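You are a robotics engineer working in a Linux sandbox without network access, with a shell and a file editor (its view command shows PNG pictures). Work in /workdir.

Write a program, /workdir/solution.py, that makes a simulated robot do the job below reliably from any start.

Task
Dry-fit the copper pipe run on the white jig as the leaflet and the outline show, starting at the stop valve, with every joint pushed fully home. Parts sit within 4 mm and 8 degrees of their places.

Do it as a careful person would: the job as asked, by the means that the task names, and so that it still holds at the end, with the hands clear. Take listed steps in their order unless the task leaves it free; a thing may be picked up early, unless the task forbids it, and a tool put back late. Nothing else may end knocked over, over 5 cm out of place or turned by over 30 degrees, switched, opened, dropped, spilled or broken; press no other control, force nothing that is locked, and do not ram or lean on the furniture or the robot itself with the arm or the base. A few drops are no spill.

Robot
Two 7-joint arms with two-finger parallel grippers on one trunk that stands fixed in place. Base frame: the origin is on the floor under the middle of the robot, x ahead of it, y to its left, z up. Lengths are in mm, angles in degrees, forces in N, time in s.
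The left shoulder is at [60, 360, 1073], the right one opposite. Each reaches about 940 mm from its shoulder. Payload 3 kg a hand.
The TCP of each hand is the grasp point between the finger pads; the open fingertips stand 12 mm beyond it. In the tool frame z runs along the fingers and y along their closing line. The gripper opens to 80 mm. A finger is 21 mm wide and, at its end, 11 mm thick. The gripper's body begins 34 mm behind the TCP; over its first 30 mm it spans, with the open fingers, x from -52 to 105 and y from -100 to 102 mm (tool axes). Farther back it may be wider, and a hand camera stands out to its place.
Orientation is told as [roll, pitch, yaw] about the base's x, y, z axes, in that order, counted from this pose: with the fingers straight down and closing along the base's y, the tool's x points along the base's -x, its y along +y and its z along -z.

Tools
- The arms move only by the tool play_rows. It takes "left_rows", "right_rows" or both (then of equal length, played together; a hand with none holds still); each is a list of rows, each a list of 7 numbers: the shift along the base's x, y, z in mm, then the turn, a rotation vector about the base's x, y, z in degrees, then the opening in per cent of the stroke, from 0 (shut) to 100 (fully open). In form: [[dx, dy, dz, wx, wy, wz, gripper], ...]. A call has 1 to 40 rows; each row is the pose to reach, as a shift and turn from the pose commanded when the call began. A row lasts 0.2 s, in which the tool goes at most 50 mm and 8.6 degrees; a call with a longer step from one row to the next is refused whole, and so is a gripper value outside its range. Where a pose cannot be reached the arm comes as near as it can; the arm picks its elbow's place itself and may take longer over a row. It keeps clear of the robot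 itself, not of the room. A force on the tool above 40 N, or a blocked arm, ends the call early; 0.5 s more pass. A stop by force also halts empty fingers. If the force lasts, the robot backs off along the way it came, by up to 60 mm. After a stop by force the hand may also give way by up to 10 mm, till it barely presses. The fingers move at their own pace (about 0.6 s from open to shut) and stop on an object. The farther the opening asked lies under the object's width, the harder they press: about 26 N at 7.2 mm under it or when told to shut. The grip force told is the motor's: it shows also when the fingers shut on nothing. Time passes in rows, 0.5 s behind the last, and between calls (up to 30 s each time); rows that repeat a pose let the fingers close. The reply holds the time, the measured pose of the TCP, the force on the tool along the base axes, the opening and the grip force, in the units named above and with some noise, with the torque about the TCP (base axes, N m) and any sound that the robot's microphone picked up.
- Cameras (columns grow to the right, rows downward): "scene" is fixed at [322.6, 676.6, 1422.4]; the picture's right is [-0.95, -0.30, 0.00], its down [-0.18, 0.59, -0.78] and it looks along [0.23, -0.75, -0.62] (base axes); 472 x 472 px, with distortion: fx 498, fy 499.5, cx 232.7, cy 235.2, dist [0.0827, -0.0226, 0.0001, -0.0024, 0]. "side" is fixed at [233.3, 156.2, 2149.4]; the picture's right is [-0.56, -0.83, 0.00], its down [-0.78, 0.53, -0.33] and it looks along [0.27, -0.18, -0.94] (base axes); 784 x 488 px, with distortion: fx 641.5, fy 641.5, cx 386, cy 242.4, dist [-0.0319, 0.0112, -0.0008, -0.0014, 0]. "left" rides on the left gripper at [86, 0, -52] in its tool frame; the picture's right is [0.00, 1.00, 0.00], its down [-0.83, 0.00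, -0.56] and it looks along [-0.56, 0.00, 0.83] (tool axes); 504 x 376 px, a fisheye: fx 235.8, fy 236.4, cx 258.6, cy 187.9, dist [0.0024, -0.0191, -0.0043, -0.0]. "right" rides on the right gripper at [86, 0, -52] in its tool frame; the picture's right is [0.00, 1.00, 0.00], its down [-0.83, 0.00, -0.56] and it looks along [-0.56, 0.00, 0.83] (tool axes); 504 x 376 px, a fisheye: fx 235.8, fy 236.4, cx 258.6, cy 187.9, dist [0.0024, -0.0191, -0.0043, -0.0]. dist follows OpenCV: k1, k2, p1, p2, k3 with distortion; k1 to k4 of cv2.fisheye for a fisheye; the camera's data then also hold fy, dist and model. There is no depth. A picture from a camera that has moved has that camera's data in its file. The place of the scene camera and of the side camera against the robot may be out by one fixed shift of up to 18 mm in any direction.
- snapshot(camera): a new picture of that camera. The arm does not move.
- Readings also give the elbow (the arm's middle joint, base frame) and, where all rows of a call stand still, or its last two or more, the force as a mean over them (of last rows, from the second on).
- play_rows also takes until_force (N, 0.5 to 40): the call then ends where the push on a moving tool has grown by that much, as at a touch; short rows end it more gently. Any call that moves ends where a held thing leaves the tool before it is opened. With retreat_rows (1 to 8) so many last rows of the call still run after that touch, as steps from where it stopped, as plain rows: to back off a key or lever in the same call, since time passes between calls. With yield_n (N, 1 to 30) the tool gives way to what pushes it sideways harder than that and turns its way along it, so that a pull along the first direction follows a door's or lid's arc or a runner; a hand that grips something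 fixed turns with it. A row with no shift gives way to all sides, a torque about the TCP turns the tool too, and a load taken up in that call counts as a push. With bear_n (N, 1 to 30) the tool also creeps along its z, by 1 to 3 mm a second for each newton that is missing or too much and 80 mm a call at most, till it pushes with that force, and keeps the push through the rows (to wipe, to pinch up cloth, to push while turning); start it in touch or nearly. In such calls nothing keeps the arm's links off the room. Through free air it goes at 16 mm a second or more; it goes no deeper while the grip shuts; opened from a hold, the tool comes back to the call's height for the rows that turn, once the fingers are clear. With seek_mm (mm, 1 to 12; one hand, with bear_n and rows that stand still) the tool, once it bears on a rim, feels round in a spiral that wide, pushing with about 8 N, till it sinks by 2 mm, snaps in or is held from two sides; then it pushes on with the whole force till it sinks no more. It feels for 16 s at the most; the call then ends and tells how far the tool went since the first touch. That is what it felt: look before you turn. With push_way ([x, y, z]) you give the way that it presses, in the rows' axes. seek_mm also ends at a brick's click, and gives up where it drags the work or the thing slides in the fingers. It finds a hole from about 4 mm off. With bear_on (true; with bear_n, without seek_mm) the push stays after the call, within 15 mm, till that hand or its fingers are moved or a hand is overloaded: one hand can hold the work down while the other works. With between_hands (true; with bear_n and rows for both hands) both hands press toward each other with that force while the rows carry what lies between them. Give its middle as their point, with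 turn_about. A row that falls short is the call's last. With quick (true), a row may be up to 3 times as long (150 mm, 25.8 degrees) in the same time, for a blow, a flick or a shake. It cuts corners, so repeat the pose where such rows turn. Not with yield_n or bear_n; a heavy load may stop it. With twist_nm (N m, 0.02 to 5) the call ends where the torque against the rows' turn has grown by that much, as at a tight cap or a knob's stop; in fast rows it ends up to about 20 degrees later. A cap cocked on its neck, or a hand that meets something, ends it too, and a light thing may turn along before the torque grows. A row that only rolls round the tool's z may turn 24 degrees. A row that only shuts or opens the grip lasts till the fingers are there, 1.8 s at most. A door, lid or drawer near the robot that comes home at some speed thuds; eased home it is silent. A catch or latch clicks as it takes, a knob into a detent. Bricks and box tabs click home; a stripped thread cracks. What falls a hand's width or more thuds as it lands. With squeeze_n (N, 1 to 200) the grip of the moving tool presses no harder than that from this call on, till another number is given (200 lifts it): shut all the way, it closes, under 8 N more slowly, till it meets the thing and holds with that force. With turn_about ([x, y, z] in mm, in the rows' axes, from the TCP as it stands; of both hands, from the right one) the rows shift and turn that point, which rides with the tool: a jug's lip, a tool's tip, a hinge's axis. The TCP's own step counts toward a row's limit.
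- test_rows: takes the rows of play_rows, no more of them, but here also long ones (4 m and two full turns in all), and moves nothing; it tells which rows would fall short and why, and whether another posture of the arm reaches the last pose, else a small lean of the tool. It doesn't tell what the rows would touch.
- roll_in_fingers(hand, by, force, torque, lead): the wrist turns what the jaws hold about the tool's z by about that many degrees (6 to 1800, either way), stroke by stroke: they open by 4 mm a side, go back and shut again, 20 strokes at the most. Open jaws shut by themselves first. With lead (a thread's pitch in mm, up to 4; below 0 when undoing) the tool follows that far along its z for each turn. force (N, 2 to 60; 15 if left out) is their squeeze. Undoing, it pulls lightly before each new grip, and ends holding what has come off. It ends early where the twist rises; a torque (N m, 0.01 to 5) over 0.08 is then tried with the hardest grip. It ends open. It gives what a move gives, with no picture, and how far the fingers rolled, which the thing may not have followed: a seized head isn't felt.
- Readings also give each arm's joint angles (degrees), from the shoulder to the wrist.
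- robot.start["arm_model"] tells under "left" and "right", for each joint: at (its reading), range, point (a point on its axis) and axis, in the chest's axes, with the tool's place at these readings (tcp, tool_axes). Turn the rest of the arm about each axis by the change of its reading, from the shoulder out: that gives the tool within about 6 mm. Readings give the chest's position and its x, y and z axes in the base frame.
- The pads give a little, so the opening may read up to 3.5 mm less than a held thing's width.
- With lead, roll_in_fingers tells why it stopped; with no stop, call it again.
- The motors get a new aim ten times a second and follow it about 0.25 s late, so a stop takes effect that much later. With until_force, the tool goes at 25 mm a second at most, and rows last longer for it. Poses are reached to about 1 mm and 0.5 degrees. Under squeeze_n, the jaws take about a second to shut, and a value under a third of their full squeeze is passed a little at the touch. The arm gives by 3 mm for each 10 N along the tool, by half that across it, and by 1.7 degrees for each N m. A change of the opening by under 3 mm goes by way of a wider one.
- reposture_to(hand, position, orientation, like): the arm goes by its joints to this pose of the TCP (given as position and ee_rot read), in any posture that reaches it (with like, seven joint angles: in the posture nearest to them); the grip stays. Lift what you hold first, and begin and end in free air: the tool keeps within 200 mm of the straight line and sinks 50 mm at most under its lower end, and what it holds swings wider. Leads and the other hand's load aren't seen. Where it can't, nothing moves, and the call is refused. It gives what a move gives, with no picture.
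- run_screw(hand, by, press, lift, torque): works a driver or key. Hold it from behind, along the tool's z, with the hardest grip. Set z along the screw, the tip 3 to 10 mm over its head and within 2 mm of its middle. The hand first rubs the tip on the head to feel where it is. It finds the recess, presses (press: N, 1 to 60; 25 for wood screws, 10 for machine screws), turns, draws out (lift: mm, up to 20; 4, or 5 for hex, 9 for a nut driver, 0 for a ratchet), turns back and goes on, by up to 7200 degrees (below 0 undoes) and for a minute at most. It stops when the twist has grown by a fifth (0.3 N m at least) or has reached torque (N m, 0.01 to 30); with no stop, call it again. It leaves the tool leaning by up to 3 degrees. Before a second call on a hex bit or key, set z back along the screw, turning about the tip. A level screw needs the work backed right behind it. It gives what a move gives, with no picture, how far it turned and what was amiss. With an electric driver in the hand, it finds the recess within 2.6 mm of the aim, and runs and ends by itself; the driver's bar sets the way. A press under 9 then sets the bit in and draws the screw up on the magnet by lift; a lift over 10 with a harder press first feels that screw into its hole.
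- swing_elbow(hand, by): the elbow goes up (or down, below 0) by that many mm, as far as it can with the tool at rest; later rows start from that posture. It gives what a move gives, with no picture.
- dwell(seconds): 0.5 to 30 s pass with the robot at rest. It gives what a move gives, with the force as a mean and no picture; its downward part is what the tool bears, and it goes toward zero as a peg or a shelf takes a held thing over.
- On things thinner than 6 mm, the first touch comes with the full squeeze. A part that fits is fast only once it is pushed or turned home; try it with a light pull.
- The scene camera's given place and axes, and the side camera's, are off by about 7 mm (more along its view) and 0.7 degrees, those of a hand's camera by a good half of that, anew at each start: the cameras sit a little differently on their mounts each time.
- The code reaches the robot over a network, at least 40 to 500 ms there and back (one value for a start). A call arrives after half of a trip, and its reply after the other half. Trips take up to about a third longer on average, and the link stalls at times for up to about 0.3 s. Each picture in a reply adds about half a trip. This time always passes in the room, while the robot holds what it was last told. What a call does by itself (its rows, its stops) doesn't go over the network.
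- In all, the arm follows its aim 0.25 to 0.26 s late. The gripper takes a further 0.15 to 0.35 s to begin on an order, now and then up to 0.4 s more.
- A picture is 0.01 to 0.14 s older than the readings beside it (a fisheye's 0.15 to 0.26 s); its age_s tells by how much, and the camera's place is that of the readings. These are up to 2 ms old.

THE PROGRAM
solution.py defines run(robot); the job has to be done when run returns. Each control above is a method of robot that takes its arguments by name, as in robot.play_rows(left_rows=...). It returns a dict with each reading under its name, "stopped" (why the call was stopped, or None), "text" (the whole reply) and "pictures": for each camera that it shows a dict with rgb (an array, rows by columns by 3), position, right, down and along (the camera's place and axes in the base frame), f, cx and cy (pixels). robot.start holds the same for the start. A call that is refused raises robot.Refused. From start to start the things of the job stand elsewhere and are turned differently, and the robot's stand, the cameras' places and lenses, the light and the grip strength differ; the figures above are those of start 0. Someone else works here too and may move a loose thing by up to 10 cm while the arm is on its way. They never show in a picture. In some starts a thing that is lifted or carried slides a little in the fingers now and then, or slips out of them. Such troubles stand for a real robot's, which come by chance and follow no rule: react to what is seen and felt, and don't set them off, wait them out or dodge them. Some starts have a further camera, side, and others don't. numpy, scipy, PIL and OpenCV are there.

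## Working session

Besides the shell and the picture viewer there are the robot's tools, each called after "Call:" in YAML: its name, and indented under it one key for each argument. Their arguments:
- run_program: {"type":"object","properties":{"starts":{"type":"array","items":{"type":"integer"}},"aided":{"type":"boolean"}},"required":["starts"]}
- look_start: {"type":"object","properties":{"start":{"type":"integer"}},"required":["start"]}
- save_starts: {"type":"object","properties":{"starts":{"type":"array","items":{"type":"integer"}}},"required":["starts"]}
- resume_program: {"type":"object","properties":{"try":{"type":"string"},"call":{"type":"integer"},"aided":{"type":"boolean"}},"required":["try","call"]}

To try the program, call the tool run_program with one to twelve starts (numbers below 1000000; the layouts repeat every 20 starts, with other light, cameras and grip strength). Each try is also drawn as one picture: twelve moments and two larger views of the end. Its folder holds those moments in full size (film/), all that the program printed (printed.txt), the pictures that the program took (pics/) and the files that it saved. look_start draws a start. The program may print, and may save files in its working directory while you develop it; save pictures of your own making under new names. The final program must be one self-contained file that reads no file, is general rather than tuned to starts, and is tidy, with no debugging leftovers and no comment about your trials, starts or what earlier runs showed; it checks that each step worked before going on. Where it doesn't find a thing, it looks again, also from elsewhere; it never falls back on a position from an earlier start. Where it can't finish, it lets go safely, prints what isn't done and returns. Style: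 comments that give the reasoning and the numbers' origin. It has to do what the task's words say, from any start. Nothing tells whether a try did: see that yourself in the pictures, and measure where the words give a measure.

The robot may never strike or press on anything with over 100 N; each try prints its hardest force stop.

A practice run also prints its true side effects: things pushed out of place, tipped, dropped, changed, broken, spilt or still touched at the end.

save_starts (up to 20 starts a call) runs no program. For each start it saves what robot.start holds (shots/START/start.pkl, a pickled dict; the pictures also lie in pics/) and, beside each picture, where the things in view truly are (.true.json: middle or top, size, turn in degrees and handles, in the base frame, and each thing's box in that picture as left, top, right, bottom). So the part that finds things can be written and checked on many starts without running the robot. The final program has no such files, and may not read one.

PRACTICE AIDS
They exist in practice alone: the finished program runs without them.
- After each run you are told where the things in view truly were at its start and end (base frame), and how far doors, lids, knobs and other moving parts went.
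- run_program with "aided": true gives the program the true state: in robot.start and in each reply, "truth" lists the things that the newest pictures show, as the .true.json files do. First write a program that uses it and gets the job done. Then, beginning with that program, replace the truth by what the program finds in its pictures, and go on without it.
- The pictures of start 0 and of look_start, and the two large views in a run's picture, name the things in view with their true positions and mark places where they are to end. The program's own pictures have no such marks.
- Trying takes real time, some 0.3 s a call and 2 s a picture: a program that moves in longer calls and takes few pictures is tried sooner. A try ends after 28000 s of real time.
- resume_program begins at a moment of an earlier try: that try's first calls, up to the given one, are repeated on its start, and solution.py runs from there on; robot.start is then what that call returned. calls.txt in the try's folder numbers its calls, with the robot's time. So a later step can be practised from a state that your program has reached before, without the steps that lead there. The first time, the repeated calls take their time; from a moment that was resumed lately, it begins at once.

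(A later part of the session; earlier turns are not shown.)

```bash
cd /workdir && cat src/c_see.py
```

```text
# ------------------------------------------------------------------ pictures

class View:
    """One picture with its camera. mount corrects the place that the camera reports.

    hand holds the pieces of the hand that are in sight, board the kit board's corners.
    """

    def __init__(self, data, mount=np.eye(4), white=(1, 1, 1), hand=(), board=()):
        u, _, vt = np.linalg.svd(np.array([data["right"], data["down"], data["along"]]).T)
        self.reported = pose(data["position"])
        self.reported[:3, :3] = u @ vt
        self.place = self.reported @ mount
        self.data, self.hand, self.board = data, list(hand), list(board)
        self.rgb = (data["rgb"] / np.asarray(white)).astype(np.float32)
        self.maps = {}

    def project(self, points, place=None):
        q = carry(inv(self.place if place is None else place), points)
        x, y, z = q[..., 0], q[..., 1], q[..., 2]
        k = self.data["dist"]
        if self.data["model"] == "fisheye":
            r = np.hypot(x, y) + 1e-9
            t = np.arctan2(r * 1.0042, z)   # calibration finds the lenses 0.42 % longer than told
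            s = t * np.polyval([*k[::-1], 1], np.minimum(t * t, 1.7)) / r
            x, y = x * s, y * s
        else:
            a, b = x / np.maximum(z, 1), y / np.maximum(z, 1)
            r2 = np.minimum(a * a + b * b, 1)
            s = np.polyval([k[4], k[1], k[0], 1], r2)
            x = a * s + 2 * k[2] * a * b + k[3] * (r2 + 2 * a * a)
            y = b * s + 2 * k[3] * a * b + k[2] * (r2 + 2 * b * b)
        return np.stack([self.data["f"] * x + self.data["cx"],
                         self.data["fy"] * y + self.data["cy"]], -1)

    def within(self, uv, margin=5):
        """Which pixels lie in the picture, and in the 245 px circle of a fisheye."""
        rows, cols = self.rgb.shape[:2]
        ok = ((uv > margin) & (uv < (cols - margin, rows - margin))).all(-1)
        if self.data["model"] == "fisheye":
            ok &= norm(uv - (self.data["cx"], self.data["cy"]), axis=-1) < 245 - margin
        return ok

    def covered(self, pieces):
        """The pixels that those convex pieces cover."""
        mask = np.zeros(self.rgb.shape[:2], np.uint8)
        for piece in pieces:
            # a fisheye bends straight edges, so the piece is drawn through points along them
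            local = carry(inv(self.place), piece)
            if local[:, 2].max() > 20:
                rim = piece[cv2.convexHull(np.float32(local[:, :2] / np.maximum(local[:, 2:], 1)),
                                           returnPoints=False)[:, 0]]
                rim = np.linspace(rim, np.roll(rim, -1, 0), 9, axis=1).reshape(-1, 3)
                cv2.fillPoly(mask, [np.int32(self.project(rim))], 1)
        return mask > 0

    def plan(self, image, frame, half, step=1, hidden=()):
        """The image laid on the xy plane of frame (x down the rows), and what of it is seen."""
        x, y = (np.arange(-h, h + 1, step) for h in np.broadcast_to(half, 2))
        grid = carry(frame, np.stack(np.meshgrid(x, y, 0, indexing="ij"), -1)[:, :, 0])
        uv = self.project(grid).astype(np.float32)
        free = self.within(np.moveaxis(np.indices(self.rgb.shape[:2])[::-1], 0, -1))
        free = cv2.erode(np.uint8(free & ~self.covered([*self.hand, *hidden])), np.ones((5, 5)))
        return (cv2.remap(image, uv, None, cv2.INTER_LINEAR),
                cv2.remap(free, uv, None, cv2.INTER_NEAREST) > 0)

    def share(self, colour):
        """Per pixel, from 0 to 1, how much it looks like that material.

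        Log colour ratios don't change with shade. With the jig as white, the hue below is
        about 0.35 on copper, 0.08 on the wood and 0 on the jig; brass is yellower than wood.
        Nearly black pixels (saddles, finger pads) have no hue to speak of, and wood looks
        yellow where its red is clipped.
        """
        if colour not in self.maps:
            r, g, b = np.log(cv2.GaussianBlur(self.rgb, (0, 0), .6) + 6).transpose(2, 0, 1)
            red, yellow = r - g, g - b
            hue = red - .45 * yellow

            def ramp(value, none, full):
                return np.clip((value - none) / (full - none), 0, 1)

            clipped = ramp(np.float32(self.data["rgb"][..., 0]), 240, 250)

            def copper():   # over the wood, which is yellower, its white gleam counts too
                plain = ramp(hue, .12, .24) * ramp(hue, 1.1, .8) * ramp(r, 3.6, 4)
                near = cv2.dilate(np.uint8(plain > .8), np.ones((15, 15)))
                near &= self.covered(self.board) & ~self.covered(self.hand)
                return np.minimum(plain + near * ramp(yellow, .22, .14) * ramp(g, 4.7, 5), 1)

            self.maps[colour] = {
                "copper": copper,
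                "red": lambda: (ramp(red - 1.5 * yellow, .1, .3) * ramp(red, .2, .3)
                                * ramp(r, 3.2, 3.6)),
                "brass": lambda: (ramp(yellow - 1.15 * red, .08, .22) * ramp(red, -.08, 0)
                                  * ramp(r, 3.3, 3.8) * (1 - clipped)),
                "warm": lambda: ramp(red + .5 * yellow, .12, .26),
                "wood": lambda: np.maximum(ramp(red, .1, .2), clipped) * ramp(yellow, .14, .26),
                "felt": lambda: ramp(red, -.08, -.2),
                "paper": lambda: ramp(np.hypot(red, yellow), .22, .12) * ramp(g, 4.1, 4.4),
            }[colour]()
        return self.maps[colour]


def sample(image, uv):
    return cv2.remap(image, uv.astype(np.float32), None, cv2.INTER_CUBIC,
                     borderMode=cv2.BORDER_REPLICATE)


def peak(curves, index):
    """Fractional position of the top of each row near index, by a parabola."""
    index = np.clip(index, 1, curves.shape[1] - 2)
    a, b, c = (curves[np.arange(len(index)), index + k] for k in (-1, 0, 1))
    return index + np.clip(.5 * (c - a) / np.maximum(2 * b - a - c, 1e-6), -1, 1)


def outline(view, pieces, others):
    """Points on the visible silhouette of convex pieces, with their normals in the picture.

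    Hulls are taken in a pinhole view aimed at the pieces. Stretches that overlap one of
    the others are left out: they are hidden, or stand against a misleading ground.
    """
    eye = view.place[:3, 3]
    ahead = np.vstack(pieces).mean(0) - eye
    distance, ahead = norm(ahead), unit(ahead)
    across = unit(np.cross(view.place[:3, 1], ahead))
    axes = np.array([across, np.cross(ahead, across), ahead]).T

    def flatten(points):    # in mm at the distance of the pieces
        q = (points - eye) @ axes
        return q[:, :2] / np.maximum(q[:, 2:], 5) * distance

    def hull(piece):
        flat = flatten(piece)
        order = cv2.convexHull(flat.astype(np.float32), returnPoints=False)[:, 0]
        edges = np.roll(flat[order], -1, 0) - flat[order]
        return piece[order], flat[order], unit(edges[:, ::-1] * (1, -1)), norm(edges, axis=1)

    def outside(flat, corners, normals):
        return (flat @ normals.T - (corners * normals).sum(1)).max(1)

    hulls = [hull(p) for p in pieces]
    points, outward = [], []
    for corners, _, normals, lengths in hulls:
        ends = np.cumsum(lengths)
        at = np.arange(.5, ends[-1], 1.3)
        edge = np.searchsorted(ends, at)
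        back = ((ends[edge] - at) / lengths[edge])[:, None]
        points.append(corners[edge] * back + np.roll(corners, -1, 0)[edge] * (1 - back))
        outward.append(normals[edge] @ axes[:, :2].T)
    points, outward = np.vstack(points), np.vstack(outward)
    keep = np.ones(len(points), bool)
    beside = flatten(points + .7 * outward)
    for _, corners, normals, _ in hulls:
        keep &= outside(beside, corners, normals) > .3
    depth = (points - eye) @ ahead
    for piece, is_hand in [(p, False) for p in others] + [(p, True) for p in view.hand]:
        along = (piece - eye) @ ahead
        if along.max() > 10:
            apart = outside(beside, *hull(piece)[1:3])
            keep &= (apart > .5) | (depth < along.min()) if is_hand else apart > 1.5
    points, outward = points[keep], outward[keep]
    uv = view.project(points)
    along = unit(view.project(points + .2 * np.cross(outward, unit(points - eye))) - uv)
    normals = along[:, ::-1] * (1, -1)
    normals *= np.sign(((view.project(points + .2 * outward) - uv) * normals).sum(1))[:, None]
    seen = view.within(uv)
    return points[seen], uv[seen], normals[seen]


def find_edges(view, colour, uv, normals, reach, scale):
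    """Along each normal, within reach px: where the material ends, and how clearly.

    The colour says which edge is the part's, the brightness step says just where it is.
    Metal mirrors its surroundings near the edge, so the colour is read up to 3 mm inside
    (scale is in px per mm). A warm edge is preferred: the jig's printed line is not.
    """
    deep = int(np.clip(6 * scale, 8, 24))
    s = np.arange(-2 * reach - deep - 2, 2 * reach + 7) / 2
    line = uv[:, None] + normals[:, None] * s[:, None]
    side = normals[:, None, ::-1] * (.8, -.8)
    share, warm, rgb = (sum(sample(image, line + k * side) for k in (-1, 0, 1)) / 3
                        for image in (view.share(colour), view.share("warm"), np.sqrt(view.rgb)))

    def at(values, k):      # k half pixels outward of each place that the edge may have
        return values[:, deep + 2 + k:len(s) - 6 + k]

    inside = np.max([at(share, -k) + at(share, -k - 2) for k in range(2, deep + 1, 3)], 0) / 2
    inside *= .5 + .5 * np.min([at(warm, -k) for k in (2, 4, 6)], 0)
    drop = inside - np.mean([at(share, k) for k in range(2, 7)], 0)
    merit = np.maximum(drop, 0) * (norm(at(rgb, 1) - at(rgb, -1), axis=2) + .3)
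    best = merit.argmax(1)
    return s[deep + 2] + .5 * peak(merit, best), np.clip(drop[np.arange(len(uv)), best], 0, 1)


def fit(kind, start, views, others, pivot, spread, reach=6):
    """Fit a part's silhouette to the views. Returns its pose and a quality from 0 to 1.

    The part may move from start about the frame pivot, by about spread (3 shifts, 3 turns).
    A seventh unknown widens the silhouette, because blur shifts every edge the same way.
    reach is how far, in mm, the first search for edges goes.
    """
    spread = np.r_[spread, .5] + 1e-4
    x = np.zeros(7)

    def placed(x):
        return pivot @ pose(x[:3], x[3:6]) @ inv(pivot) @ start

    for mm in (reach, reach * .7, reach * .4, 1.5, 1, 1):
        T, found = placed(x), []
        for view in views:
            points, uv, normals = outline(view, [carry(T, p) for p in kind.pieces], others)
            if len(points):
                scale = view.data["f"] / norm(T[:3, 3] - view.place[:3, 3])
                px = np.ceil(max(2, mm * scale))
                offset, clear = find_edges(view, kind.colour, uv, normals, px, scale)
                found.append((view, carry(inv(T), points), uv + normals * offset[:, None],
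                              normals, clear, np.full(len(uv), px)))
        if sum(len(f[1]) for f in found) < 15:
            return start, 0
        clear, px = (np.concatenate([f[k] for f in found]) for k in (4, 5))

        def misfit(x):
            return x[6] + np.concatenate([((view.project(carry(placed(x), points)) - edge) * n).sum(1)
                                          for view, points, edge, n, *_ in found])

        r = misfit(x)
        J = np.array([(misfit(x + d) - r) / .01 for d in .01 * np.eye(7)]).T
        step = np.zeros(7)
        for _ in range(5):
            # Cauchy weights; an edge point counts as good to 1 px, since neighbours err alike
            w = clear / (1 + ((r + J @ step) / (px * .3)) ** 2) / (px / 2)
            step = -np.linalg.solve(J.T @ (J * w[:, None]) + np.diag(spread ** -2),
                                    J.T @ (w * r) + x / spread ** 2)
        x += step
    return placed(x), np.mean(np.minimum(clear / .35, 1) * (abs(r + J @ step) < 1.2))


def lying(kind, doubt):
    """The spread of a fit for a part on the ground. Elbows and stop ends tip over their beads."""
    tip = 12 if kind in (ELBOW, STOP_END) else 2 * doubt
    return 10, 10, doubt, 0 if kind.is_round else tip, tip, 20


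def candidates(view, kind, frame, half, hidden, count):
    """The best places (x, y, yaw in frame) for a part lying level, by its shape from above."""
    step = 1.5
    share, seen = view.plan(view.share(kind.colour), frame, half, step, hidden)
    share = cv2.morphologyEx(share * seen, cv2.MORPH_CLOSE, np.ones((7, 7)))    # over highlights
    size = int((norm(kind.cloud, axis=1).max() + 10) / step)
    yaws = range(0, 180 if kind.is_round else 360, 6 if kind.is_pipe else 15)
    scores = []
    for yaw in yaws:
        shape = np.zeros((2 * size + 1,) * 2, np.float32)
        for piece in turned(kind.pieces, yaw):
            cv2.fillConvexPoly(shape, cv2.convexHull(np.int32(piece[:, 1::-1] / step + size + .5)), 1)
        ring = cv2.dilate(shape, np.ones((11, 11))) - cv2.dilate(shape, np.ones((5, 5)))
        scores.append(cv2.filter2D(share, -1, shape / shape.sum() - ring / ring.sum(),
                                   borderType=cv2.BORDER_CONSTANT))
    best, which, found = np.max(scores, 0), np.argmax(scores, 0), []
    while len(found) < count and best.max() > .45:
        row, col = np.unravel_index(best.argmax(), best.shape)
        found.append((*(np.array([row, col]) * step - half), yaws[which[row, col]]))
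        cv2.circle(best, (int(col), int(row)), int(max(25, kind.nose * .7) / step), 0, -1)
    return found


def filling(view, kind, T):
    """From 0 to 1, how well the part's colour fills its picture.

    The sides of a pipe fit a pipe of any length, so there the colour must also stop at both ends.
    """
    def share(points):
        uv = view.project(carry(T, points))
        uv = uv[view.within(uv)]
        return sample(view.share(kind.colour), uv[None]).mean() if len(uv) else 0

    if not kind.is_pipe:
        return max(0, share(kind.cloud))
    ends = [share(lathe([(end * (kind.nose - 8), 6)])) - share(lathe([(end * (kind.nose + 9), 6)]))
            for end in (1, -1)]
    return max(0, share(kind.cloud) + max(0, min(ends))) / 2


def mouth_darkness(views, kind, T):
    """How much darker the +x end of a round part looks than its -x end: a mouth is a hole."""
    shade = []
    for sign in (1, -1):
        view = max(views, key=lambda v: sign * unit(v.place[:3, 3] - T[:3, 3]) @ T[:3, 0])
        disc = carry(T, lathe([(sign * kind.nose, r) for r in (2, 5, 8)], 12))
        body = carry(T, kind.cloud)
        end, whole = (np.median(sample(view.rgb[..., 0], view.project(p)[None])) for p in (disc, body))
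        shade.append(np.log((end + 5) / (whole + 5)))
    return shade[1] - shade[0]
```

```bash
cd /workdir && cat src/d_jig.py src/e_arm.py
```

```text
# ------------------------------------------------------------------ the jig and the cameras

# Corners of the printed outline, in the jig frame.
OUTLINE = np.array([
    (11.8, 85), (11.8, 34), (15.8, 34), (15.8, -34), (11.8, -34), (11.8, -89), (15.8, -89),
    (15.8, -106.8), (34, -106.8), (34, -110.8), (69, -110.8), (69, -106.8), (86.8, -106.8),
    (86.8, -89), (90.8, -89), (90.8, -14), (86.8, -14), (86.8, 12.7), (118.4, 12.7), (118.4, -14),
    (114.4, -14), (114.4, -89), (118.4, -89), (118.4, -138.4), (69, -138.4), (69, -134.4),
    (34, -134.4), (34, -138.4), (15.8, -138.4), (15.8, -157), (11.8, -157), (11.8, -192),
    (15.8, -192), (15.8, -241), (-34, -241), (-34, -237), (-69, -237), (-69, -241), (-116.3, -241),
    (-116.3, -209.4), (-69, -209.4), (-69, -213.4), (-34, -213.4), (-34, -209.4), (-15.8, -209.4),
    (-15.8, -192), (-11.8, -192), (-11.8, -157), (-15.8, -157), (-15.8, -89), (-11.8, -89),
    (-11.8, -34), (-15.8, -34), (-15.8, -15.8), (-34, -15.8), (-34, -11.8), (-109, -11.8),
    (-109, -15.8), (-135.3, -15.8), (-135.3, 15.8), (-109, 15.8), (-109, 11.8), (-34, 11.8),
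    (-34, 15.8), (-15.8, 15.8), (-15.8, 34), (-11.8, 34), (-11.8, 85)])


def outline_marks():
    """Points on the outline's straight stretches, clear of the saddles, and its direction there."""
    marks = [(*(a + unit(b - a) * s), 0, *unit(b - a), 0) for a, b in zip(OUTLINE, OUTLINE[1:])
             for s in np.arange(3, norm(b - a) - 2.9, 2.5)]
    marks = np.array([m for m in marks if min(np.hypot(m[0] - x, m[1] - y) for x, y, _ in SADDLES) > 22])
    return marks[:, :3], marks[:, 3:]


def find_jig(view, height):
    """The jig's rough pose from the pattern of its seven black saddles, and the match's score."""
    step, half, middle = 2, 520, (620, 0, height + 4)   # all of the table that the arms reach
    grey, seen = view.plan(view.rgb.min(2), pose(middle), half, step)
    closed = cv2.morphologyEx(grey, cv2.MORPH_CLOSE, np.ones((13, 13)))
    dark = (closed - grey) / (closed + 20) * (seen & (closed > .6 * np.percentile(closed[seen], 90)))
    best, size = (0, None), 130
    for yaw in range(-20, 21, 2):
        pattern = np.zeros((2 * size + 1,) * 2, np.float32)
        for x, y, along in SADDLES:
            corners = carry(level(0, 0, 0, yaw) @ level(x, y, 0, along), box((-3, -15, 0), (3, 15, 0)))
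            cv2.fillConvexPoly(pattern, cv2.convexHull(np.int32(corners[:, 1::-1] / step + size + .5)), 1)
        match = cv2.matchTemplate(np.float32(dark), cv2.GaussianBlur(pattern, (0, 0), 1),
                                  cv2.TM_CCOEFF_NORMED)
        _, score, _, (col, row) = cv2.minMaxLoc(match)
        if score > best[0]:
            x, y = (np.array([row, col]) + size) * step - half + middle[:2]
            best = score, level(x, y, height, yaw)
    return best


def find_lines(view, place, marks, ways, reach):
    """Where a thin dark line on white crosses the normal at each mark, within reach px."""
    uv = view.project(marks, place)
    along = unit(view.project(marks + .5 * ways, place) - uv)
    normals = along[:, ::-1] * (1, -1)
    s = np.arange(-reach - 3, reach + 3.1, .25)
    line = uv[:, None] + normals[:, None] * s[:, None]
    grey = sum(sample(view.rgb.mean(2), line + k * along[:, None]) for k in (-1, 0, 1)) / 3
    left, middle, right = grey[:, :-24], grey[:, 12:-12], grey[:, 24:]
    low, high = np.minimum(left, right), np.maximum(left, right) + 1
    depth = (low - middle) / high
    best, rows = depth.argmax(1), np.arange(len(uv))
    ok = view.within(uv, 8) & ((depth > .08) & (low > .8 * high) & (low > 60))[rows, best]
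    # the dip against the mean of both sides isn't pulled by a slope in the light
    dip = ((grey[:, 4:-20] + grey[:, 20:-4]) / 2 - middle) / high
    best = np.where(abs(np.arange(dip.shape[1]) - best[:, None]) <= 3, dip, -1).argmax(1)
    found = uv + normals * (s[12] + .25 * peak(dip, best))[:, None]
    return ok, found[ok], normals[ok]


def locate(view, jig):
    """The camera's pose in the jig frame by the outline alone, with its covariance.

    None if the outline isn't seen well.
    """
    marks, ways = outline_marks()
    guess, x = inv(jig) @ view.place, np.zeros(6)
    spread = np.array([6, 6, 6, 1, 1, 1])
    for reach in (14, 10, 6, 4, 2, 1.5):
        ok, uv, normals = find_lines(view, guess @ pose(x[:3], x[3:]), marks, ways, reach)

        def misfit(x):
            return ((view.project(marks[ok], guess @ pose(x[:3], x[3:])) - uv) * normals).sum(1)

        solved = least_squares(lambda x: np.r_[misfit(x), .5 * x / spread], x, loss="cauchy",
                               f_scale=max(.3, reach / 5), max_nfev=10)
        x = solved.x
    # Lines of both directions must agree, or the fit has only slid along one of them.
    if min(abs(ways[ok][abs(misfit(x)) < .6]).sum(0)[:2]) > 40:
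        return guess @ pose(x[:3], x[3:]), .5 ** 2 * inv(solved.jac.T @ solved.jac)


def calibrate(jig, shots):
    """The jig's pose and both cameras' mounts that best explain all the shots.

    A shot is the camera's number, its reported pose and what locate found. Reported poses
    scatter by about 0.15 mm and 0.05 degrees, the mounts by 4 mm and 0.5 degrees.
    """
    spread = np.r_[30, 30, 30, 5, np.tile([4, 4, 4, .5, .5, .5], 2)]
    scatter = np.diag(np.repeat([.15, .05], 3) ** 2)
    weights = [inv(np.linalg.cholesky(doubt + scatter)) for *_, doubt in shots]

    def unpack(x):
        return jig @ level(*x[:4]), [pose(m[:3], m[3:]) for m in x[4:].reshape(2, 6)]

    def misfit(x):
        frame, mounts = unpack(x)
        errors = [inv(frame @ seen) @ reported @ mounts[k] for k, reported, seen, _ in shots]
        return np.concatenate([W @ np.r_[E[:3, 3], turn_between(np.eye(4), E)]
                               for W, E in zip(weights, errors)] + [x / spread])

    x = least_squares(misfit, np.zeros(16)).x
    return unpack(least_squares(misfit, x, loss="soft_l1", f_scale=2).x)


# ------------------------------------------------------------------ the table

# An upright or leaning face: a point on it, the normal toward the free side, and the least y it has.
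Wall = namedtuple("Wall", "point normal end", defaults=(-np.inf,))
TABLE_TO_WALL = 10  # the gap at the table's end, found by touch


def straight_edge(where, position):
    """Offset and slope of the line through most of the points (where, position)."""
    slopes = np.arange(-.15, .151, .005)
    rest = position - slopes[:, None] * where
    middles = np.median(rest, 1)
    best = np.minimum(abs(rest - middles[:, None]), 6).sum(1).argmin()
    return middles[best], slopes[best]


def table_map(view, table, materials, height=0):
    """Where the view shows those materials, at that height over the table's frame.

    Returns the mask, and the x of its rows and the y of its columns in that frame.
    """
    x, y = np.arange(-300, 401, 2), np.arange(-850, 151, 2)
    share, seen = view.plan(np.max([view.share(m) for m in materials], 0),
                            table @ pose((50, -350, height)), (350, 500), 2)
    return cv2.morphologyEx(np.uint8(seen & (share > .5)), cv2.MORPH_OPEN, np.ones((3, 3))), x, y


def find_board(view, table):
    """The kit board's pose and size, and the wall behind it."""
    felt, x, y = table_map(view, table, ["felt"])
    if felt.sum() < 1000:
        raise Trouble("the table isn't in sight")
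    rows, cols = np.nonzero(felt)
    wood = table_map(view, table, ["wood", "copper"], TABLE_TO_KIT)[0]
    wood[:rows.min()] = wood[:, :cols.min()] = 0    # the floor and the wall are brownish too
    wood = cv2.morphologyEx(wood, cv2.MORPH_OPEN, np.ones((9, 9)))
    blob = max(cv2.findContours(wood, cv2.RETR_EXTERNAL, cv2.CHAIN_APPROX_NONE)[0],
               key=cv2.contourArea, default=None)
    if blob is None or cv2.contourArea(blob) < 100 * 100:
        raise Trouble("the kit board isn't in sight")
    rim = np.float32(np.c_[x[blob[:, 0, 1]], y[blob[:, 0, 0]]])
    centre, size, angle = cv2.minAreaRect(rim)
    # The felt ends at the wall, but the board may hide that end: only rows that get as far count.
    rows = np.flatnonzero(felt.any(1))
    ends = y[felt[rows].argmax(1)]
    far = ends < rim[:, 1].min() + 12
    offset, slope = straight_edge(x[rows[far]], ends[far]) if far.sum() > 15 else (rim[:, 1].min(), 0)
    wall = Wall(carry(table, (0, offset - TABLE_TO_WALL, 0)), table[:3, :3] @ unit(np.array([-slope, 1, 0])))
    return table @ level(*centre, TABLE_TO_KIT, angle), np.array(size), wall


def find_leaflet(view, table):
    """The face of the leaflet beyond the jig, as a list of one wall, or of none."""
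    paper, x, y = table_map(view, table, ["paper"])
    felt = table_map(view, table, ["felt"])[0]
    paper[x < PLATE[1][0] + 20] = 0
    foot = paper.argmax(0)
    # its foot stands on the felt, which a pale wall or a finger in the picture doesn't
    cols = np.flatnonzero((foot > 0) & (felt[foot - 5, np.arange(len(y))] > 0))
    if len(cols) < 40:
        return []
    offset, slope = straight_edge(y[cols], x[foot[cols]])
    # It has ended where felt is seen behind the line of its foot.
    bare = y[(felt * (x[:, None] > offset + slope * y + 8)).sum(0) > 5]
    end = bare[bare < np.median(y[cols])].max(initial=y[0])
    # it stands as a tent 193 mm deep and 265 mm high, so it leans back by 20 degrees
    return [Wall(carry(table, (offset, 0, 0)), table[:3, :3] @ unit(np.array([-1, slope, .36])),
                 carry(table, (offset, end, 0))[1])]


# ------------------------------------------------------------------ the arms

def hand_boxes(gap):
    """The hand as boxes (low corner, high corner) in the tool frame, fingers gap apart.

    The sizes are the data sheet's, split up by the hand's shape: the body tapers and is only
    62 mm thick, the camera stands out on a stalk, and a finger thickens toward its root.
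    """
    g = gap / 2
    finger = [((-10.5, g, -6), (10.5, g + 12, 12)), ((-10.5, g, -18), (10.5, g + 20, -6)),
              ((-11, g, -34), (11, g + 27, -18))]
    other = [((a[0], -b[1], a[2]), (b[0], -a[1], b[2])) for a, b in finger]
    return np.array(finger + other + [((-31, -97, -110), (31, 97, -34)),
                                      ((-31, -103, -110), (31, 103, -66)),
                                      ((-55, -45, -200), (55, 45, -48)),
                                      ((30, -25, -100), (106, 25, -45))], float)


CAMERA = pose((86, 0, -52))     # a hand camera's place in the tool frame
LOOKS_ALONG = np.array([-.56, 0, .83])


class Arm:
    """One arm with its gripper and camera."""

    def __init__(self, robot, side):
        self.robot, self.side = robot, side
        self.chest = pose(robot.start["chest position"])
        self.chest[:3, :3] = np.transpose(robot.start["chest axes"])
        self.model = {key: np.array(value) for key, value in robot.start["arm_model"][side].items()}
        self.shoulder = carry(self.chest, self.model["point"][0])
        self.outward = np.sign(self.shoulder[1])
        self.mount, self.white = np.eye(4), np.ones(3)
        self.read(robot.start)
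        self.aim, self.opening = self.tool, min(self.width, 80)

    def read(self, reply):
        roll, pitch, yaw = reply[self.side + "_ee_rot"]
        self.tool = tool_pose(reply[self.side + "_position"], yaw, pitch, roll)
        self.width = reply[self.side + "_width"]
        self.joints = np.array(reply[self.side + "_joint angles"])
        self.force = np.array(reply.get(self.side + "_mean force", reply[self.side + "_force"]))
        self.stopped = reply["stopped"]

    def chain(self, joints):
        """At those joint angles: the tool's pose, its motion for a degree of each, the elbow."""
        model, T, axes, points = self.model, self.chest, [], []
        for point, axis, turn in zip(model["point"], unit(model["axis"]), joints - model["at"]):
            axes.append(T[:3, :3] @ axis)
            points.append(carry(T, point))
            T = T @ pose(point, axis * turn) @ pose(-point)
        T = T @ pose(model["tcp"])
        T[:3, :3] = T[:3, :3] @ model["tool_axes"].T
        return T, np.c_[np.radians(np.cross(axes, T[:3, 3] - points)), axes].T, points[3]

    def follow(self, joints, T):
        """The joints at the nearby pose T. The robot gets there by turning them least."""
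        for _ in range(3):
            S, motion, _ = self.chain(joints)
            error = np.r_[(T - S)[:3, 3], turn_between(S, T)]
            joints = joints + motion.T @ np.linalg.solve(motion @ motion.T + .002 * np.eye(6), error)
        return joints

    def slouch(self, joints):
        """How far a posture is from a good one.

        Good is the arm in one upright plane (third and fifth joint at 0) and no joint near its
        end. But the elbow's housing is 220 mm wide and a wall may stand close by the shoulder,
        so the elbow is to keep 45 mm inward of that.
        """
        low, high = self.model["range"].T
        cramped = np.maximum(12 - np.minimum(joints - low, high - joints), 0)
        out = max(0, self.outward * (self.chain(joints)[2] - self.shoulder)[1] + 45)
        return norm([joints[2] / 12, joints[4] / 20, out / 8, *cramped / 2])

    def wrist(self, T):
        """The wrist's centre and the hand's turn against the arm, in a good posture.

        By the arm model the centre lies 207 mm behind the TCP and 88 mm toward the forearm,
        and the last joint has the middle of its range at 45 degrees of turn inward.
        """
        back = T[:3, 3] - 207 * T[:3, 2]
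        out = back - self.shoulder - 200 * UP
        out = unit(out - T[:3, 2] * (out @ T[:3, 2]))
        turn = np.degrees(np.arctan2(-out @ T[:3, 1], -out @ T[:3, 0]))
        return back - 88 * out, wrap(turn + 45 * self.outward)

    def strain(self, T, slack=0):
        """0 for an easy pose, growing toward the limits, None beyond them.

        Upper arm and forearm are 327 and 393 mm long; the last joint turns 164 degrees. With
        the hand in line with the forearm, the wrist has to flail for small turns.
        """
        centre, turn = self.wrist(T)
        reach = centre - self.shoulder
        stretch = norm(reach)
        if not 230 < stretch < 706 + 4 * slack or abs(turn) > 145 + 4 * slack:
            return None
        # the forearm's axis points 12 degrees below the line from elbow to wrist
        forearm = np.degrees(np.arccos(-reach[2] / stretch)
                             - np.arccos((393 ** 2 - 327 ** 2 + stretch ** 2) / (786 * stretch))) - 12
        bend = forearm - np.degrees(np.arctan2(T[:2, 2] @ unit(reach[:2]), -T[2, 2]))
        return max(0, stretch - 670) / 20 + max(0, abs(turn) - 100) / 60 + max(0, 18 - bend) / 8

    def play(self, path, still=2, **options):
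        """Run through the poses of path, one a row. Returns whether a touch ended it."""
        rows = [[*(T[:3, 3] - self.aim[:3, 3]), *turn_between(self.aim, T), self.opening / .8]
                for T in [*path] + [path[-1]] * still]
        try:
            self.read(self.robot.play_rows(**{self.side + "_rows": np.array(rows).tolist()}, **options))
        except self.robot.Refused as refusal:
            raise Trouble(f"a move was refused: {refusal}")
        if self.stopped and "until_force" in options and "on the tool changed" in self.stopped:
            # the robot's own aim now lies on the rows' line, as far along as the tool got
            way = unit(path[-1][:3, 3] - self.aim[:3, 3])
            self.aim = shifted(self.aim, way * ((self.tool - self.aim)[:3, 3] @ way))
            return True
        self.aim = path[-1]
        self.check_arrival()
        return False

    def check_arrival(self):
        if (self.stopped or norm((self.tool - self.aim)[:3, 3]) > 12
                or norm(turn_between(self.tool, self.aim)) > 5):
            self.aim = self.tool
            raise Trouble(f"the {self.side} arm didn't get there: {self.stopped or 'out of reach'}")

    def line(self, T, pace, spin=0):
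        """Rows straight to T at pace mm each; spin is a turn about z that they must include."""
        start = self.aim
        shift = T[:3, 3] - start[:3, 3]
        rest = turn_between(start, level(0, 0, 0, -spin) @ T)
        count = int(max(norm(shift) / pace, (abs(spin) + norm(rest)) / 7)) + 1
        path = []
        for t in np.arange(1, count + 1) / count:
            path.append(level(0, 0, 0, spin * t) @ pose(turn=rest * t) @ start)
            path[-1][:3, 3] = start[:3, 3] + shift * t
        return path

    def move(self, T, pace=35, **options):
        """Straight to T, in calls of under 40 rows. Returns whether a touch ended it."""
        path = self.line(T, pace)
        return any(self.play(part, **options) for part in np.array_split(path, len(path) // 36 + 1))

    def sweep(self, T, spin=0):
        """A long move through free air. It halts to right the elbow before that drifts far."""
        path = self.line(T, 35, spin)
        while path:
            joints, count, least = self.joints, 0, self.slouch(self.joints)
            while count < min(len(path), 36) and (now := self.slouch(joints)) < max(least + 1, 4):
                joints, count, least = self.follow(joints, path[count]), count + 1, min(least, now)
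            self.play(path[:count])
            path = path[count:]
            self.right_elbow()

    def right_elbow(self):
        """With the tool at rest, swing the elbow to where the arm slouches least."""
        here, options = self.chain(self.joints)[0], [(self.slouch(self.joints) - .6, [])]
        for sense in (1, -1):
            trail, way = [self.joints], None
            for _ in range(21):
                free = np.linalg.svd(self.chain(trail[-1])[1])[2][-1]    # it doesn't move the tool
                way = sense * free if way is None else np.sign(free @ way) * free
                trail = [*trail, self.follow(trail[-1] + 4 * way, here)]
                options.append((self.slouch(trail[-1]) + .02 * len(trail), trail[1:]))
        angles = Rotation.from_matrix((self.aim @ DOWNWARD)[:3, :3]).as_euler("xyz", degrees=True)
        # The joints go evenly to their aim. Over 7 of those steps the tool strays by under 5 mm.
        for like in cheapest(options)[1][::-7][::-1]:
            try:
                self.read(self.robot.reposture_to(hand=self.side, position=self.aim[:3, 3].tolist(),
                                                  orientation=angles.tolist(), like=like.tolist()))
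            except self.robot.Refused:
                return
            self.check_arrival()

    def settle(self, T, point=(0, 0, 0), within=.35, tries=4):
        """Go to T and take out what the joints' friction leaves, as seen at point (tool frame)."""
        self.move(T, pace=20)
        for _ in range(tries):
            turn = turn_between(self.tool, T)
            if norm(carry(T, point) - carry(self.tool, point)) < within and norm(turn) < .5:
                break
            aim = pose(turn=.7 * turn) @ self.aim
            aim[:3, 3] = self.aim[:3, 3] + .7 * (T[:3, 3] - self.tool[:3, 3])
            self.play([aim])

    def feel(self, shift, force, pace=1):
        """Move by shift till the push grows by force. Returns whether it did.

        A stop takes 0.25 s, so at 1 mm a row the push passes the limit by about 4 N.
        """
        return self.move(shifted(self.aim, shift), pace, still=1, until_force=force)

    def open_to(self, gap):
        if abs(gap - self.opening) > .1:
            self.opening = gap
            self.play([self.aim], still=3)

    def hand(self):
        """The fingers and the body as they stand, for leaving them out of a picture."""
        boxes = hand_boxes(self.width)[:7]
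        boxes[6, 1, 2] -= 5     # the body's edge is rounded, so the camera sees a little farther
        return [carry(self.tool, box(*b)) for b in boxes]

    def look(self, board=()):
        # a fisheye's picture is a quarter of a second old, so the arm must have come to rest
        self.read(self.robot.dwell(seconds=.5))
        shots = []
        # The exposure flickers from picture to picture, and clipped red spoils the hues.
        while len(shots) < 3 and all(clipped > .015 for clipped, _ in shots):
            data = self.robot.snapshot(camera=self.side)["pictures"][self.side]
            shots.append((np.mean((data["rgb"][..., 0] > 252) & (data["rgb"][..., 2] < 170)), data))
        return View(cheapest(shots)[1], self.mount, self.white, self.hand(), board)

    def shut(self):
        """Slowly first, as fingers at full speed would kick loose parts out of their joints."""
        self.opening = 0
        self.play([self.aim], still=7, squeeze_n=7)
        self.play([self.aim], still=2, squeeze_n=200)

    def relax(self, way):
        """Stop pushing that way, without moving."""
        self.play([shifted(self.aim, way * ((self.tool - self.aim)[:3, 3] @ way))])

    def release(self, gap):
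        """Open to that gap, and draw the fingers out along themselves; wider if they catch."""
        out = self.aim @ pose((0, 0, -32))
        for extra in (0, 4, 8):
            self.open_to(min(gap + extra, 80))
            if not self.move(out, 3, still=0, until_force=10):
                return
            self.move(self.aim @ pose((0, 0, 2)), still=0)
        raise Trouble("the fingers are caught")
```

```bash
cd /workdir && cat src/f_site.py src/g_plan.py src/z_dbg.py mk.sh ed.py
```

```text
# ------------------------------------------------------------------ what is where

class Part:
    def __init__(self, kind, T):
        self.kind, self.T = kind, T
        self.relays = 0         # how often it was laid down for a new grip

    def pieces(self):
        return [carry(self.T, p) for p in self.kind.pieces]

    def middle(self):
        return carry(self.T, self.kind.middle)

    def points(self, scale=1):
        """Some points on it, spread out from its middle by that factor."""
        return self.middle() + scale * (carry(self.T, self.kind.cloud[::5]) - self.middle())


def grid(low, high, step=3):
    axes = [np.linspace(a, b, int((b - a) / step) + 2) for a, b in zip(low, high)]
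    return np.stack(np.meshgrid(*axes), -1).reshape(-1, 3)


class Site:
    """The work place as last seen: jig, kit board, wall, leaflet and parts."""

    def __init__(self, jig):
        self.jig = jig
        self.boards = [(jig, *PLATE)]   # frame on its top, low and high corner
        self.walls = []
        self.loose, self.placed = [], {}
        self.misses = []                # tool poses where a grasp or a move failed, each with a radius
        self.ghosts = []                # parts that a closer look didn't bear out
        self.valve = [carry(jig, piece) for piece in VALVE]
        self.valve_socket = carry(jig @ level(0, 0, AXIS, 90), lathe([(88, AXIS), (120, AXIS)]))
        saddle = np.vstack([grid((-3, 12, 0), (3, 16, 15)), grid((-3, -16, 0), (3, -12, 15))])
        self.fixed = np.vstack([carry(jig @ level(x, y, 0, a), saddle) for x, y, a in SADDLES]
                               + [carry(jig, grid(p[0], p[-1], 7)) for p in VALVE])

    def kit(self):
        """The kit board's corners, if it is known, a little wider for parts on its edge."""
        return [carry(frame, box((*(low - 10), 0), (*(high + 10), 0))) for frame, low, high in self.boards[1:]]

    def add_rails(self):
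        """Round parts come between two rails, 32 mm long and 6 mm high, which stay behind.

        The rails all run as the pipes lie. They sit up to 7 mm off the part's middle, a pipe's
        toward the middle of the board. One mm more in height covers the calibration's error.
        """
        ways = [p.T[:3, 0] for p in self.loose if p.kind.is_pipe]
        way = max(ways, key=lambda w: sum(abs(w @ other) for other in ways), default=self.jig[:3, 0])
        for part in (p for p in self.loose if p.kind.is_round):
            frame = level(*part.T[:2, 3], self.ground(part.T[:3, 3]), heading(way))
            inward = np.sign(carry(inv(frame), self.boards[-1][0][:3, 3])[0])
            ends = sorted((23 * inward, -(11 if part.kind.is_pipe else 23) * inward))
            rails = [grid((ends[0], y, 7), (ends[1], y + 5, 7)) for y in (12, -17)]
            self.fixed = np.vstack([self.fixed, carry(frame, np.vstack(rails))])

    def ground(self, points):
        height = np.full(np.shape(points)[:-1], self.jig[2, 3] - TABLE_TO_JIG)
        for frame, low, high in self.boards:
            xy = carry(inv(frame), points)[..., :2]
            height[((xy > low) & (xy < high)).all(-1)] = frame[2, 3]
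        return height

    def lay(self, kind, xy, yaw):
        """The pose of a part that lies at xy."""
        return level(*xy, self.ground(np.r_[xy, 0]) + kind.rest, yaw) @ pose(turn=(0, kind.dip, 0))

    def drawn(self, number):
        """The place of a step's part on the outline."""
        step = STEPS[number]
        return self.jig @ level(step.x, step.y, AXIS, step.yaw)

    def way(self, number):
        """The direction in which a step's part is pushed home."""
        return (self.jig @ level(0, 0, 0, STEPS[number].push))[:3, 0]

    def astray(self, number, point):
        """How far a placed part has carried the point from where the outline has it."""
        if number not in self.placed:
            return np.zeros(3)      # the valve is fixed
        return (carry(self.placed[number].T @ inv(self.drawn(number)), point) - point) * (1, 1, 0)

    def goal(self, number):
        """Where a step's part is at home, in line with the part that it joins."""
        step, drawn = STEPS[number], self.drawn(number)
        mouth = drawn[:3, 3] + self.way(number) * (step.kind.nose - step.kind.depth)
        return shifted(drawn, self.astray(step.joins, mouth))

    def others(self, part):
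        """The pieces of all coloured things near the part."""
        near = [p for p in [*self.loose, *self.placed.values()]
                if p is not part and norm(p.middle() - part.middle()) < 190]
        return [piece for p in near for piece in p.pieces()] + [self.valve_socket]

    def obstacles(self, but=None):
        """Points on everything but one part, each with the room (4th column) to leave to it."""
        clouds = [(self.fixed, .8)] + [(carry(p.T, p.kind.cloud), room) for parts, room in
                                       ((self.placed.values(), 1), (self.loose, 2.5))
                                       for p in parts if p is not but]
        return np.vstack([np.c_[points, np.full(len(points), room)] for points, room in clouds])

    def clearance(self, T, gap, obstacles):
        """The least spare room round the hand at T; below 0 it would be too close."""
        boxes = hand_boxes(gap)
        corners = carry(T, boxes[:, CORNERS, range(3)].reshape(-1, 3))
        room = [(corners[:, 2] - self.ground(corners)).min() - 1.2]
        room += [((corners - point) @ normal).min() - 6 for point, normal, end in self.walls
                 if T[1, 3] > end - 130]
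        if min(room) >= 0:
            near = obstacles[(abs(obstacles[:, :2] - T[:2, 3]) < 130).all(1)]
            local = carry(inv(T), near[:, :3])[:, None]
            beyond = np.maximum(boxes[:, 0] - local, local - boxes[:, 1])
            room.append((norm(np.maximum(beyond, 0), axis=2).min(1) - near[:, 3]).min(initial=50))
        return min(room)

    def cost(self, arm, T, gaps, obstacles, slack=0):
        """How unwelcome it is for that arm to stand at T, with the fingers at each of the gaps.

        None if it can't. slack is how many mm of the margins may be used up.
        """
        strain = arm.strain(T, slack)
        # the wrist's housing and the forearm's end reach about 100 mm from the wrist's centre
        if strain is None or any((arm.wrist(T)[0] - w.point) @ w.normal < 120 - 4 * slack for w in self.walls):
            return None
        room = np.inf
        for gap in gaps:
            room = min(room, self.clearance(T, min(gap, 80), obstacles) + slack)
            if room < 0:
                return None
        missed = sum(norm(T[:3, 3] - M[:3, 3]) < near and norm(turn_between(T, M)) < 15
                     for M, near in self.misses)
        return strain + .5 / (1 + room) + 2 * missed

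    def inland(self, point):
        """The nearest place where a hand may turn freely, clear of wall, leaflet and valve."""
        point = np.array(point)
        for wall in [Wall(carry(self.jig, (0, 130, 0)), -self.jig[:3, 1]), *self.walls]:
            away = unit(wall.normal * (1, 1, 0))
            point += away * max(0, 140 - (point - wall.point) @ away)
        return point


CORNERS = np.array(list(itertools.product((0, 1), repeat=3)))


# ------------------------------------------------------------------ choosing a grasp

# tool is the tool's pose in the part's frame.
Grasp = namedtuple("Grasp", "tool width cost covers")
SPARE = 11      # the fingers open this much wider than the part to come and go
START_GAP = 2   # between the two ends, before a push


def grasps(kind, more=()):
    """Every grip of the part, from both sides, leaning in several ways.

    The pads are centred 3.4 mm beyond the TCP; shallower grips keep the tips off rails.
    """
    for grip in [*kind.grips, *more]:
        rolls = (0,) if kind.is_round else (0, 8, -8)
        for side, pitch, roll, rise in itertools.product((90, -90), (0, 10, -10, 20, -20, 28, -28),
                                                         rolls, (3.4, 5, 6.5, 8)):
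            tool = tool_pose((grip.x, grip.y, 0), grip.across + side, pitch, roll) @ pose((0, 0, -rise))
            # the camera sees what lies on its side of the fingers far better
            hidden = carry(inv(tool), kind.middle)[0] < -10
            yield Grasp(tool, grip.width, grip.cost + 1.5 * hidden + (rise - 3.4) / 3, grip.covers)


def likenesses(kind, T):
    """Poses that the part can't be told from T in: round ones may roll, pipes swap ends."""
    rolls = (0,) if not kind.is_round else (0, 8, -8) if kind is ADAPTOR else (0, 7, -7, 11.5, -11.5, 16, -16)
    return [T @ level(0, 0, 0, yaw) @ pose(turn=(roll, 0, 0))
            for yaw in ((0, 180) if kind.is_pipe else (0,)) for roll in rolls]


def lean(T):
    return np.degrees(np.arccos(min(1, -T[2, 2])))


def stance(site, arm, kind, T, grasp, obstacles, slack=0):
    """Cost and tool pose for taking or leaving a part at T with that grasp, or None."""
    gaps = grasp.width + SPARE, grasp.width
    tools = [S @ grasp.tool for S in likenesses(kind, T) if S[:3, 0] @ T[:3, 0] > 0]
    return cheapest((plus(site.cost(arm, tool, gaps, obstacles, slack), lean(tool) / 15), tool)
                    for tool in tools)


def approach(site, arm, number, held, width, obstacles, slack=0):
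    """Cost and tool pose at home for pushing a step's part all the way in, or None.

    held is the tool's pose in the part's frame.
    """
    kind, way, options = STEPS[number].kind, site.way(number), []
    for home in (S @ held for S in likenesses(kind, site.goal(number))):
        cost = 0
        for back, gaps in ((0, (width, width + 7)), (kind.depth + START_GAP + 1, [width]),
                           (kind.depth / 2, [width])):
            here = site.cost(arm, shifted(home, -way * back), gaps, obstacles, slack)
            if here is None:
                break
            cost = max(cost, here)
        else:
            options.append((cost + lean(home) / 10, home))
    return cheapest(options)



# ===== development hooks
import pickle, time, traceback, sys
LOG = []; _me = [None]; _truth = [[]]
def _fmt(T): return np.r_[T[:3, 3], Rotation.from_matrix(T[:3, :3]).as_euler('xyz', degrees=True)].round(1).tolist()
def _fmt_tool(T): return _fmt(T @ DOWNWARD)
def _s(a):
    if isinstance(a, np.ndarray): return str(_fmt(a) if a.shape == (4, 4) else a.round(1).tolist()).replace(',', '')
    return f'{a:.2f}' if isinstance(a, (float, np.floating)) else str(a)
def _true_of(kind, point):
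    key = kind.name.split()[0] if kind.is_pipe else kind.name.split()[-1]
    c = [t for t in _truth[0] if key in t['name'].split() and 'centre' in t]
    return min(c, key=lambda t: norm(np.array(t['centre']) - point), default=None)
_out = open('trace.txt', 'w')
def say(*a): print(*map(_s, a), file=_out, flush=True)
def note(*a):
    extra = []; me = _me[0]
    if a[0] == 'hold':
        T = me.arm.tool @ inv(me.grasp); t = _true_of(me.held.kind, carry(T, me.held.kind.middle)); extra = ['#', len(LOG) - 4]
        if t: extra += ['true', (np.array(t['centre']) - carry(T, me.held.kind.middle)) @ me.arm.tool[:3, :3], t['tilt']]
    if a[0] == 'seen':
        k = STEPS[a[1]].kind; m = carry(me.site.drawn(a[1]), k.middle); t = _true_of(k, m); extra = ['#', len(LOG) - 3]
        if t: extra += ['true', np.array(t['centre']) - m, t['yaw'] % 90]
    say('  ', *a, *extra)
_print = print
def print(*a, **k):
    _print(*a, **k)
    if 'file' not in k: say(f'{_now[0]:.0f}s PRINT', *a)
_now = [0, 0]; _last = ['']
_read = Arm.read
def _r(self, reply):
    _read(self, reply); _now[0] = reply['time']; _last[0] = reply['text']
    ex = [k for k in reply if 'lean' in k or 'sound' in k or 'heard' in k]
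    if ex: say('   !!', reply['time'], {k: reply[k] for k in ex})
    if DEBUG.get('calls'): say('      .', reply['time'], self.side[0], _fmt_tool(self.tool), self.width, reply[self.side + '_force'], (self.stopped or '')[:70], self.joints.round().astype(int).tolist(), np.round(reply[self.side + "_elbow"]))
Arm.read = _r
_vinit = View.__init__
VIEWS = []
def _vi(self, *a, **k):
    _vinit(self, *a, **k); self.id = len(VIEWS); VIEWS.append((a, k))
View.__init__ = _vi
_fit = fit
def fit(kind, start, views, others, pivot, spread, reach=6):
    T, q = _fit(kind, start, views, others, pivot, spread, reach)
    f = sys._getframe(1)
    while f.f_code.co_name.startswith('<'): f = f.f_back
    who = f.f_code.co_name
    if who != 'take_stock':
        LOG.append(dict(who=who, kind=kind.name, start=start, views=[v.id for v in views], others=[np.float32(o) for o in others], pivot=pivot, spread=spread, reach=reach, T=T, q=q, t=_now[0]))
        if who in ('pick',): say('   pick #', len(LOG) - 1, q, inv(pivot) @ T @ inv(start) @ pivot)
    return T, q
def _wrap(name, after):
    f = getattr(Fitter, name)
    def g(self, *a, **k):
        t = time.process_time(); r = f(self, *a, **k); s = after(self, r, *a)
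        say(f'{_now[0]:.0f}s {name} [{time.process_time() - t:.0f}]', *s)
        return r
    setattr(Fitter, name, g)
def _meas(s, r, p):
    t = _true_of(p.kind, p.middle())
    return (p.kind.name, p.T, LOG[-1]['q'], '#', len(LOG) - 1, *(['true', np.array(t['centre']) - p.middle(), t['yaw'], t['tilt']] if t else []))
_wrap('survey_jig', lambda s, r, a: (s.site.jig, *[x for a in s.arms for x in (a.mount, a.white.round(2).tolist())]))
_wrap('survey_table', lambda s, r, a: (*[x for p, n, e in s.site.walls for x in (carry(inv(s.site.jig), p), n.round(2).tolist(), e - s.site.jig[1, 3])], inv(s.site.jig) @ s.site.boards[1][0], s.site.boards[1][2]))
_wrap('take_stock', lambda s, r, *a: [len(s.site.loose) + len(s.site.placed), 'v', len(VIEWS) - 1] + [f'{p.kind.name[:4]}({p.T[0,3]:.0f},{p.T[1,3]:.0f},{heading(p.T[:3,0]):.0f})' for p in s.site.loose])
_wrap('measure', _meas)
_wrap('plan', lambda s, r, p, n, sl=0: (n, sl, r[0].side, r[1].tool @ DOWNWARD, 'at', r[2] @ DOWNWARD, *(['relay', r[3] @ DOWNWARD] if r[3] is not None else [])))
_wrap('grip', lambda s, r, *a: [s.arm.width])
_wrap('insert', lambda s, r, n: [n])
_wrap('adjust', lambda s, r, *a: [*a, s.arm.side, s.arm.tool @ DOWNWARD])
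_wrap('finish', lambda s, r: [])
_re = Arm.right_elbow
def _re2(self):
    j = self.joints; _re(self)
    if self.joints is not j and DEBUG.get('elbow'): say('   elbow', self.side[0], j.round().astype(int), self.joints.round().astype(int))
Arm.right_elbow = _re2
_cal = calibrate
def calibrate(jig, shots):
    r = _cal(jig, shots); say('cal', jig, [s[0] for s in shots]); LOG.append(dict(who='cal', jig=jig, shots=shots, r=r)); return r
class _Robot:
    def __init__(self, robot): self.__dict__['r'] = robot
    def __getattr__(self, k): return getattr(self.r, k)
    def snapshot(self, **k):
        r = self.r.snapshot(**k); t = r.get('truth') or []
        _truth[0] = t if isinstance(t, list) else [x for v in t.values() for x in v]
        return r
def run(robot):
    try:
        _me[0] = Fitter(_Robot(robot)); _me[0].run()
    except Exception as e:
        print(repr(e), [(f.name, f.lineno) for f in traceback.extract_tb(e.__traceback__)][2:]); print(_last[0][:300])
    finally: pickle.dump((VIEWS, LOG), open('log.pkl', 'wb'))
#!/bin/bash
# mk.sh [debug dict | final]
cd /workdir; cat src/[a-y]_*.py > dev/S.py
if [ "$1" = final ]; then cp dev/S.py solution.py; else (cat dev/S.py; echo; echo "DEBUG = dict(${1:-})"; cat src/z_dbg.py ${2:-}) > solution.py; fi
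python -c "import solution"
def rep(f,a,b,n=1):
    p='src/'+[x for x in __import__('os').listdir('src') if x.startswith(f)][0]; s=open(p).read()
    assert s.count(a)>=1,('missing',a[:60]); assert n==0 or s.count(a)==n,('many',a[:60],s.count(a))
    open(p,'w').write(s.replace(a,b))
def between(f,a,b,new):
    p='src/'+[x for x in __import__('os').listdir('src') if x.startswith(f)][0]; s=open(p).read()
    i=s.index(a); j=s.index(b,i); open(p,'w').write(s[:i]+new+s[j:])
```

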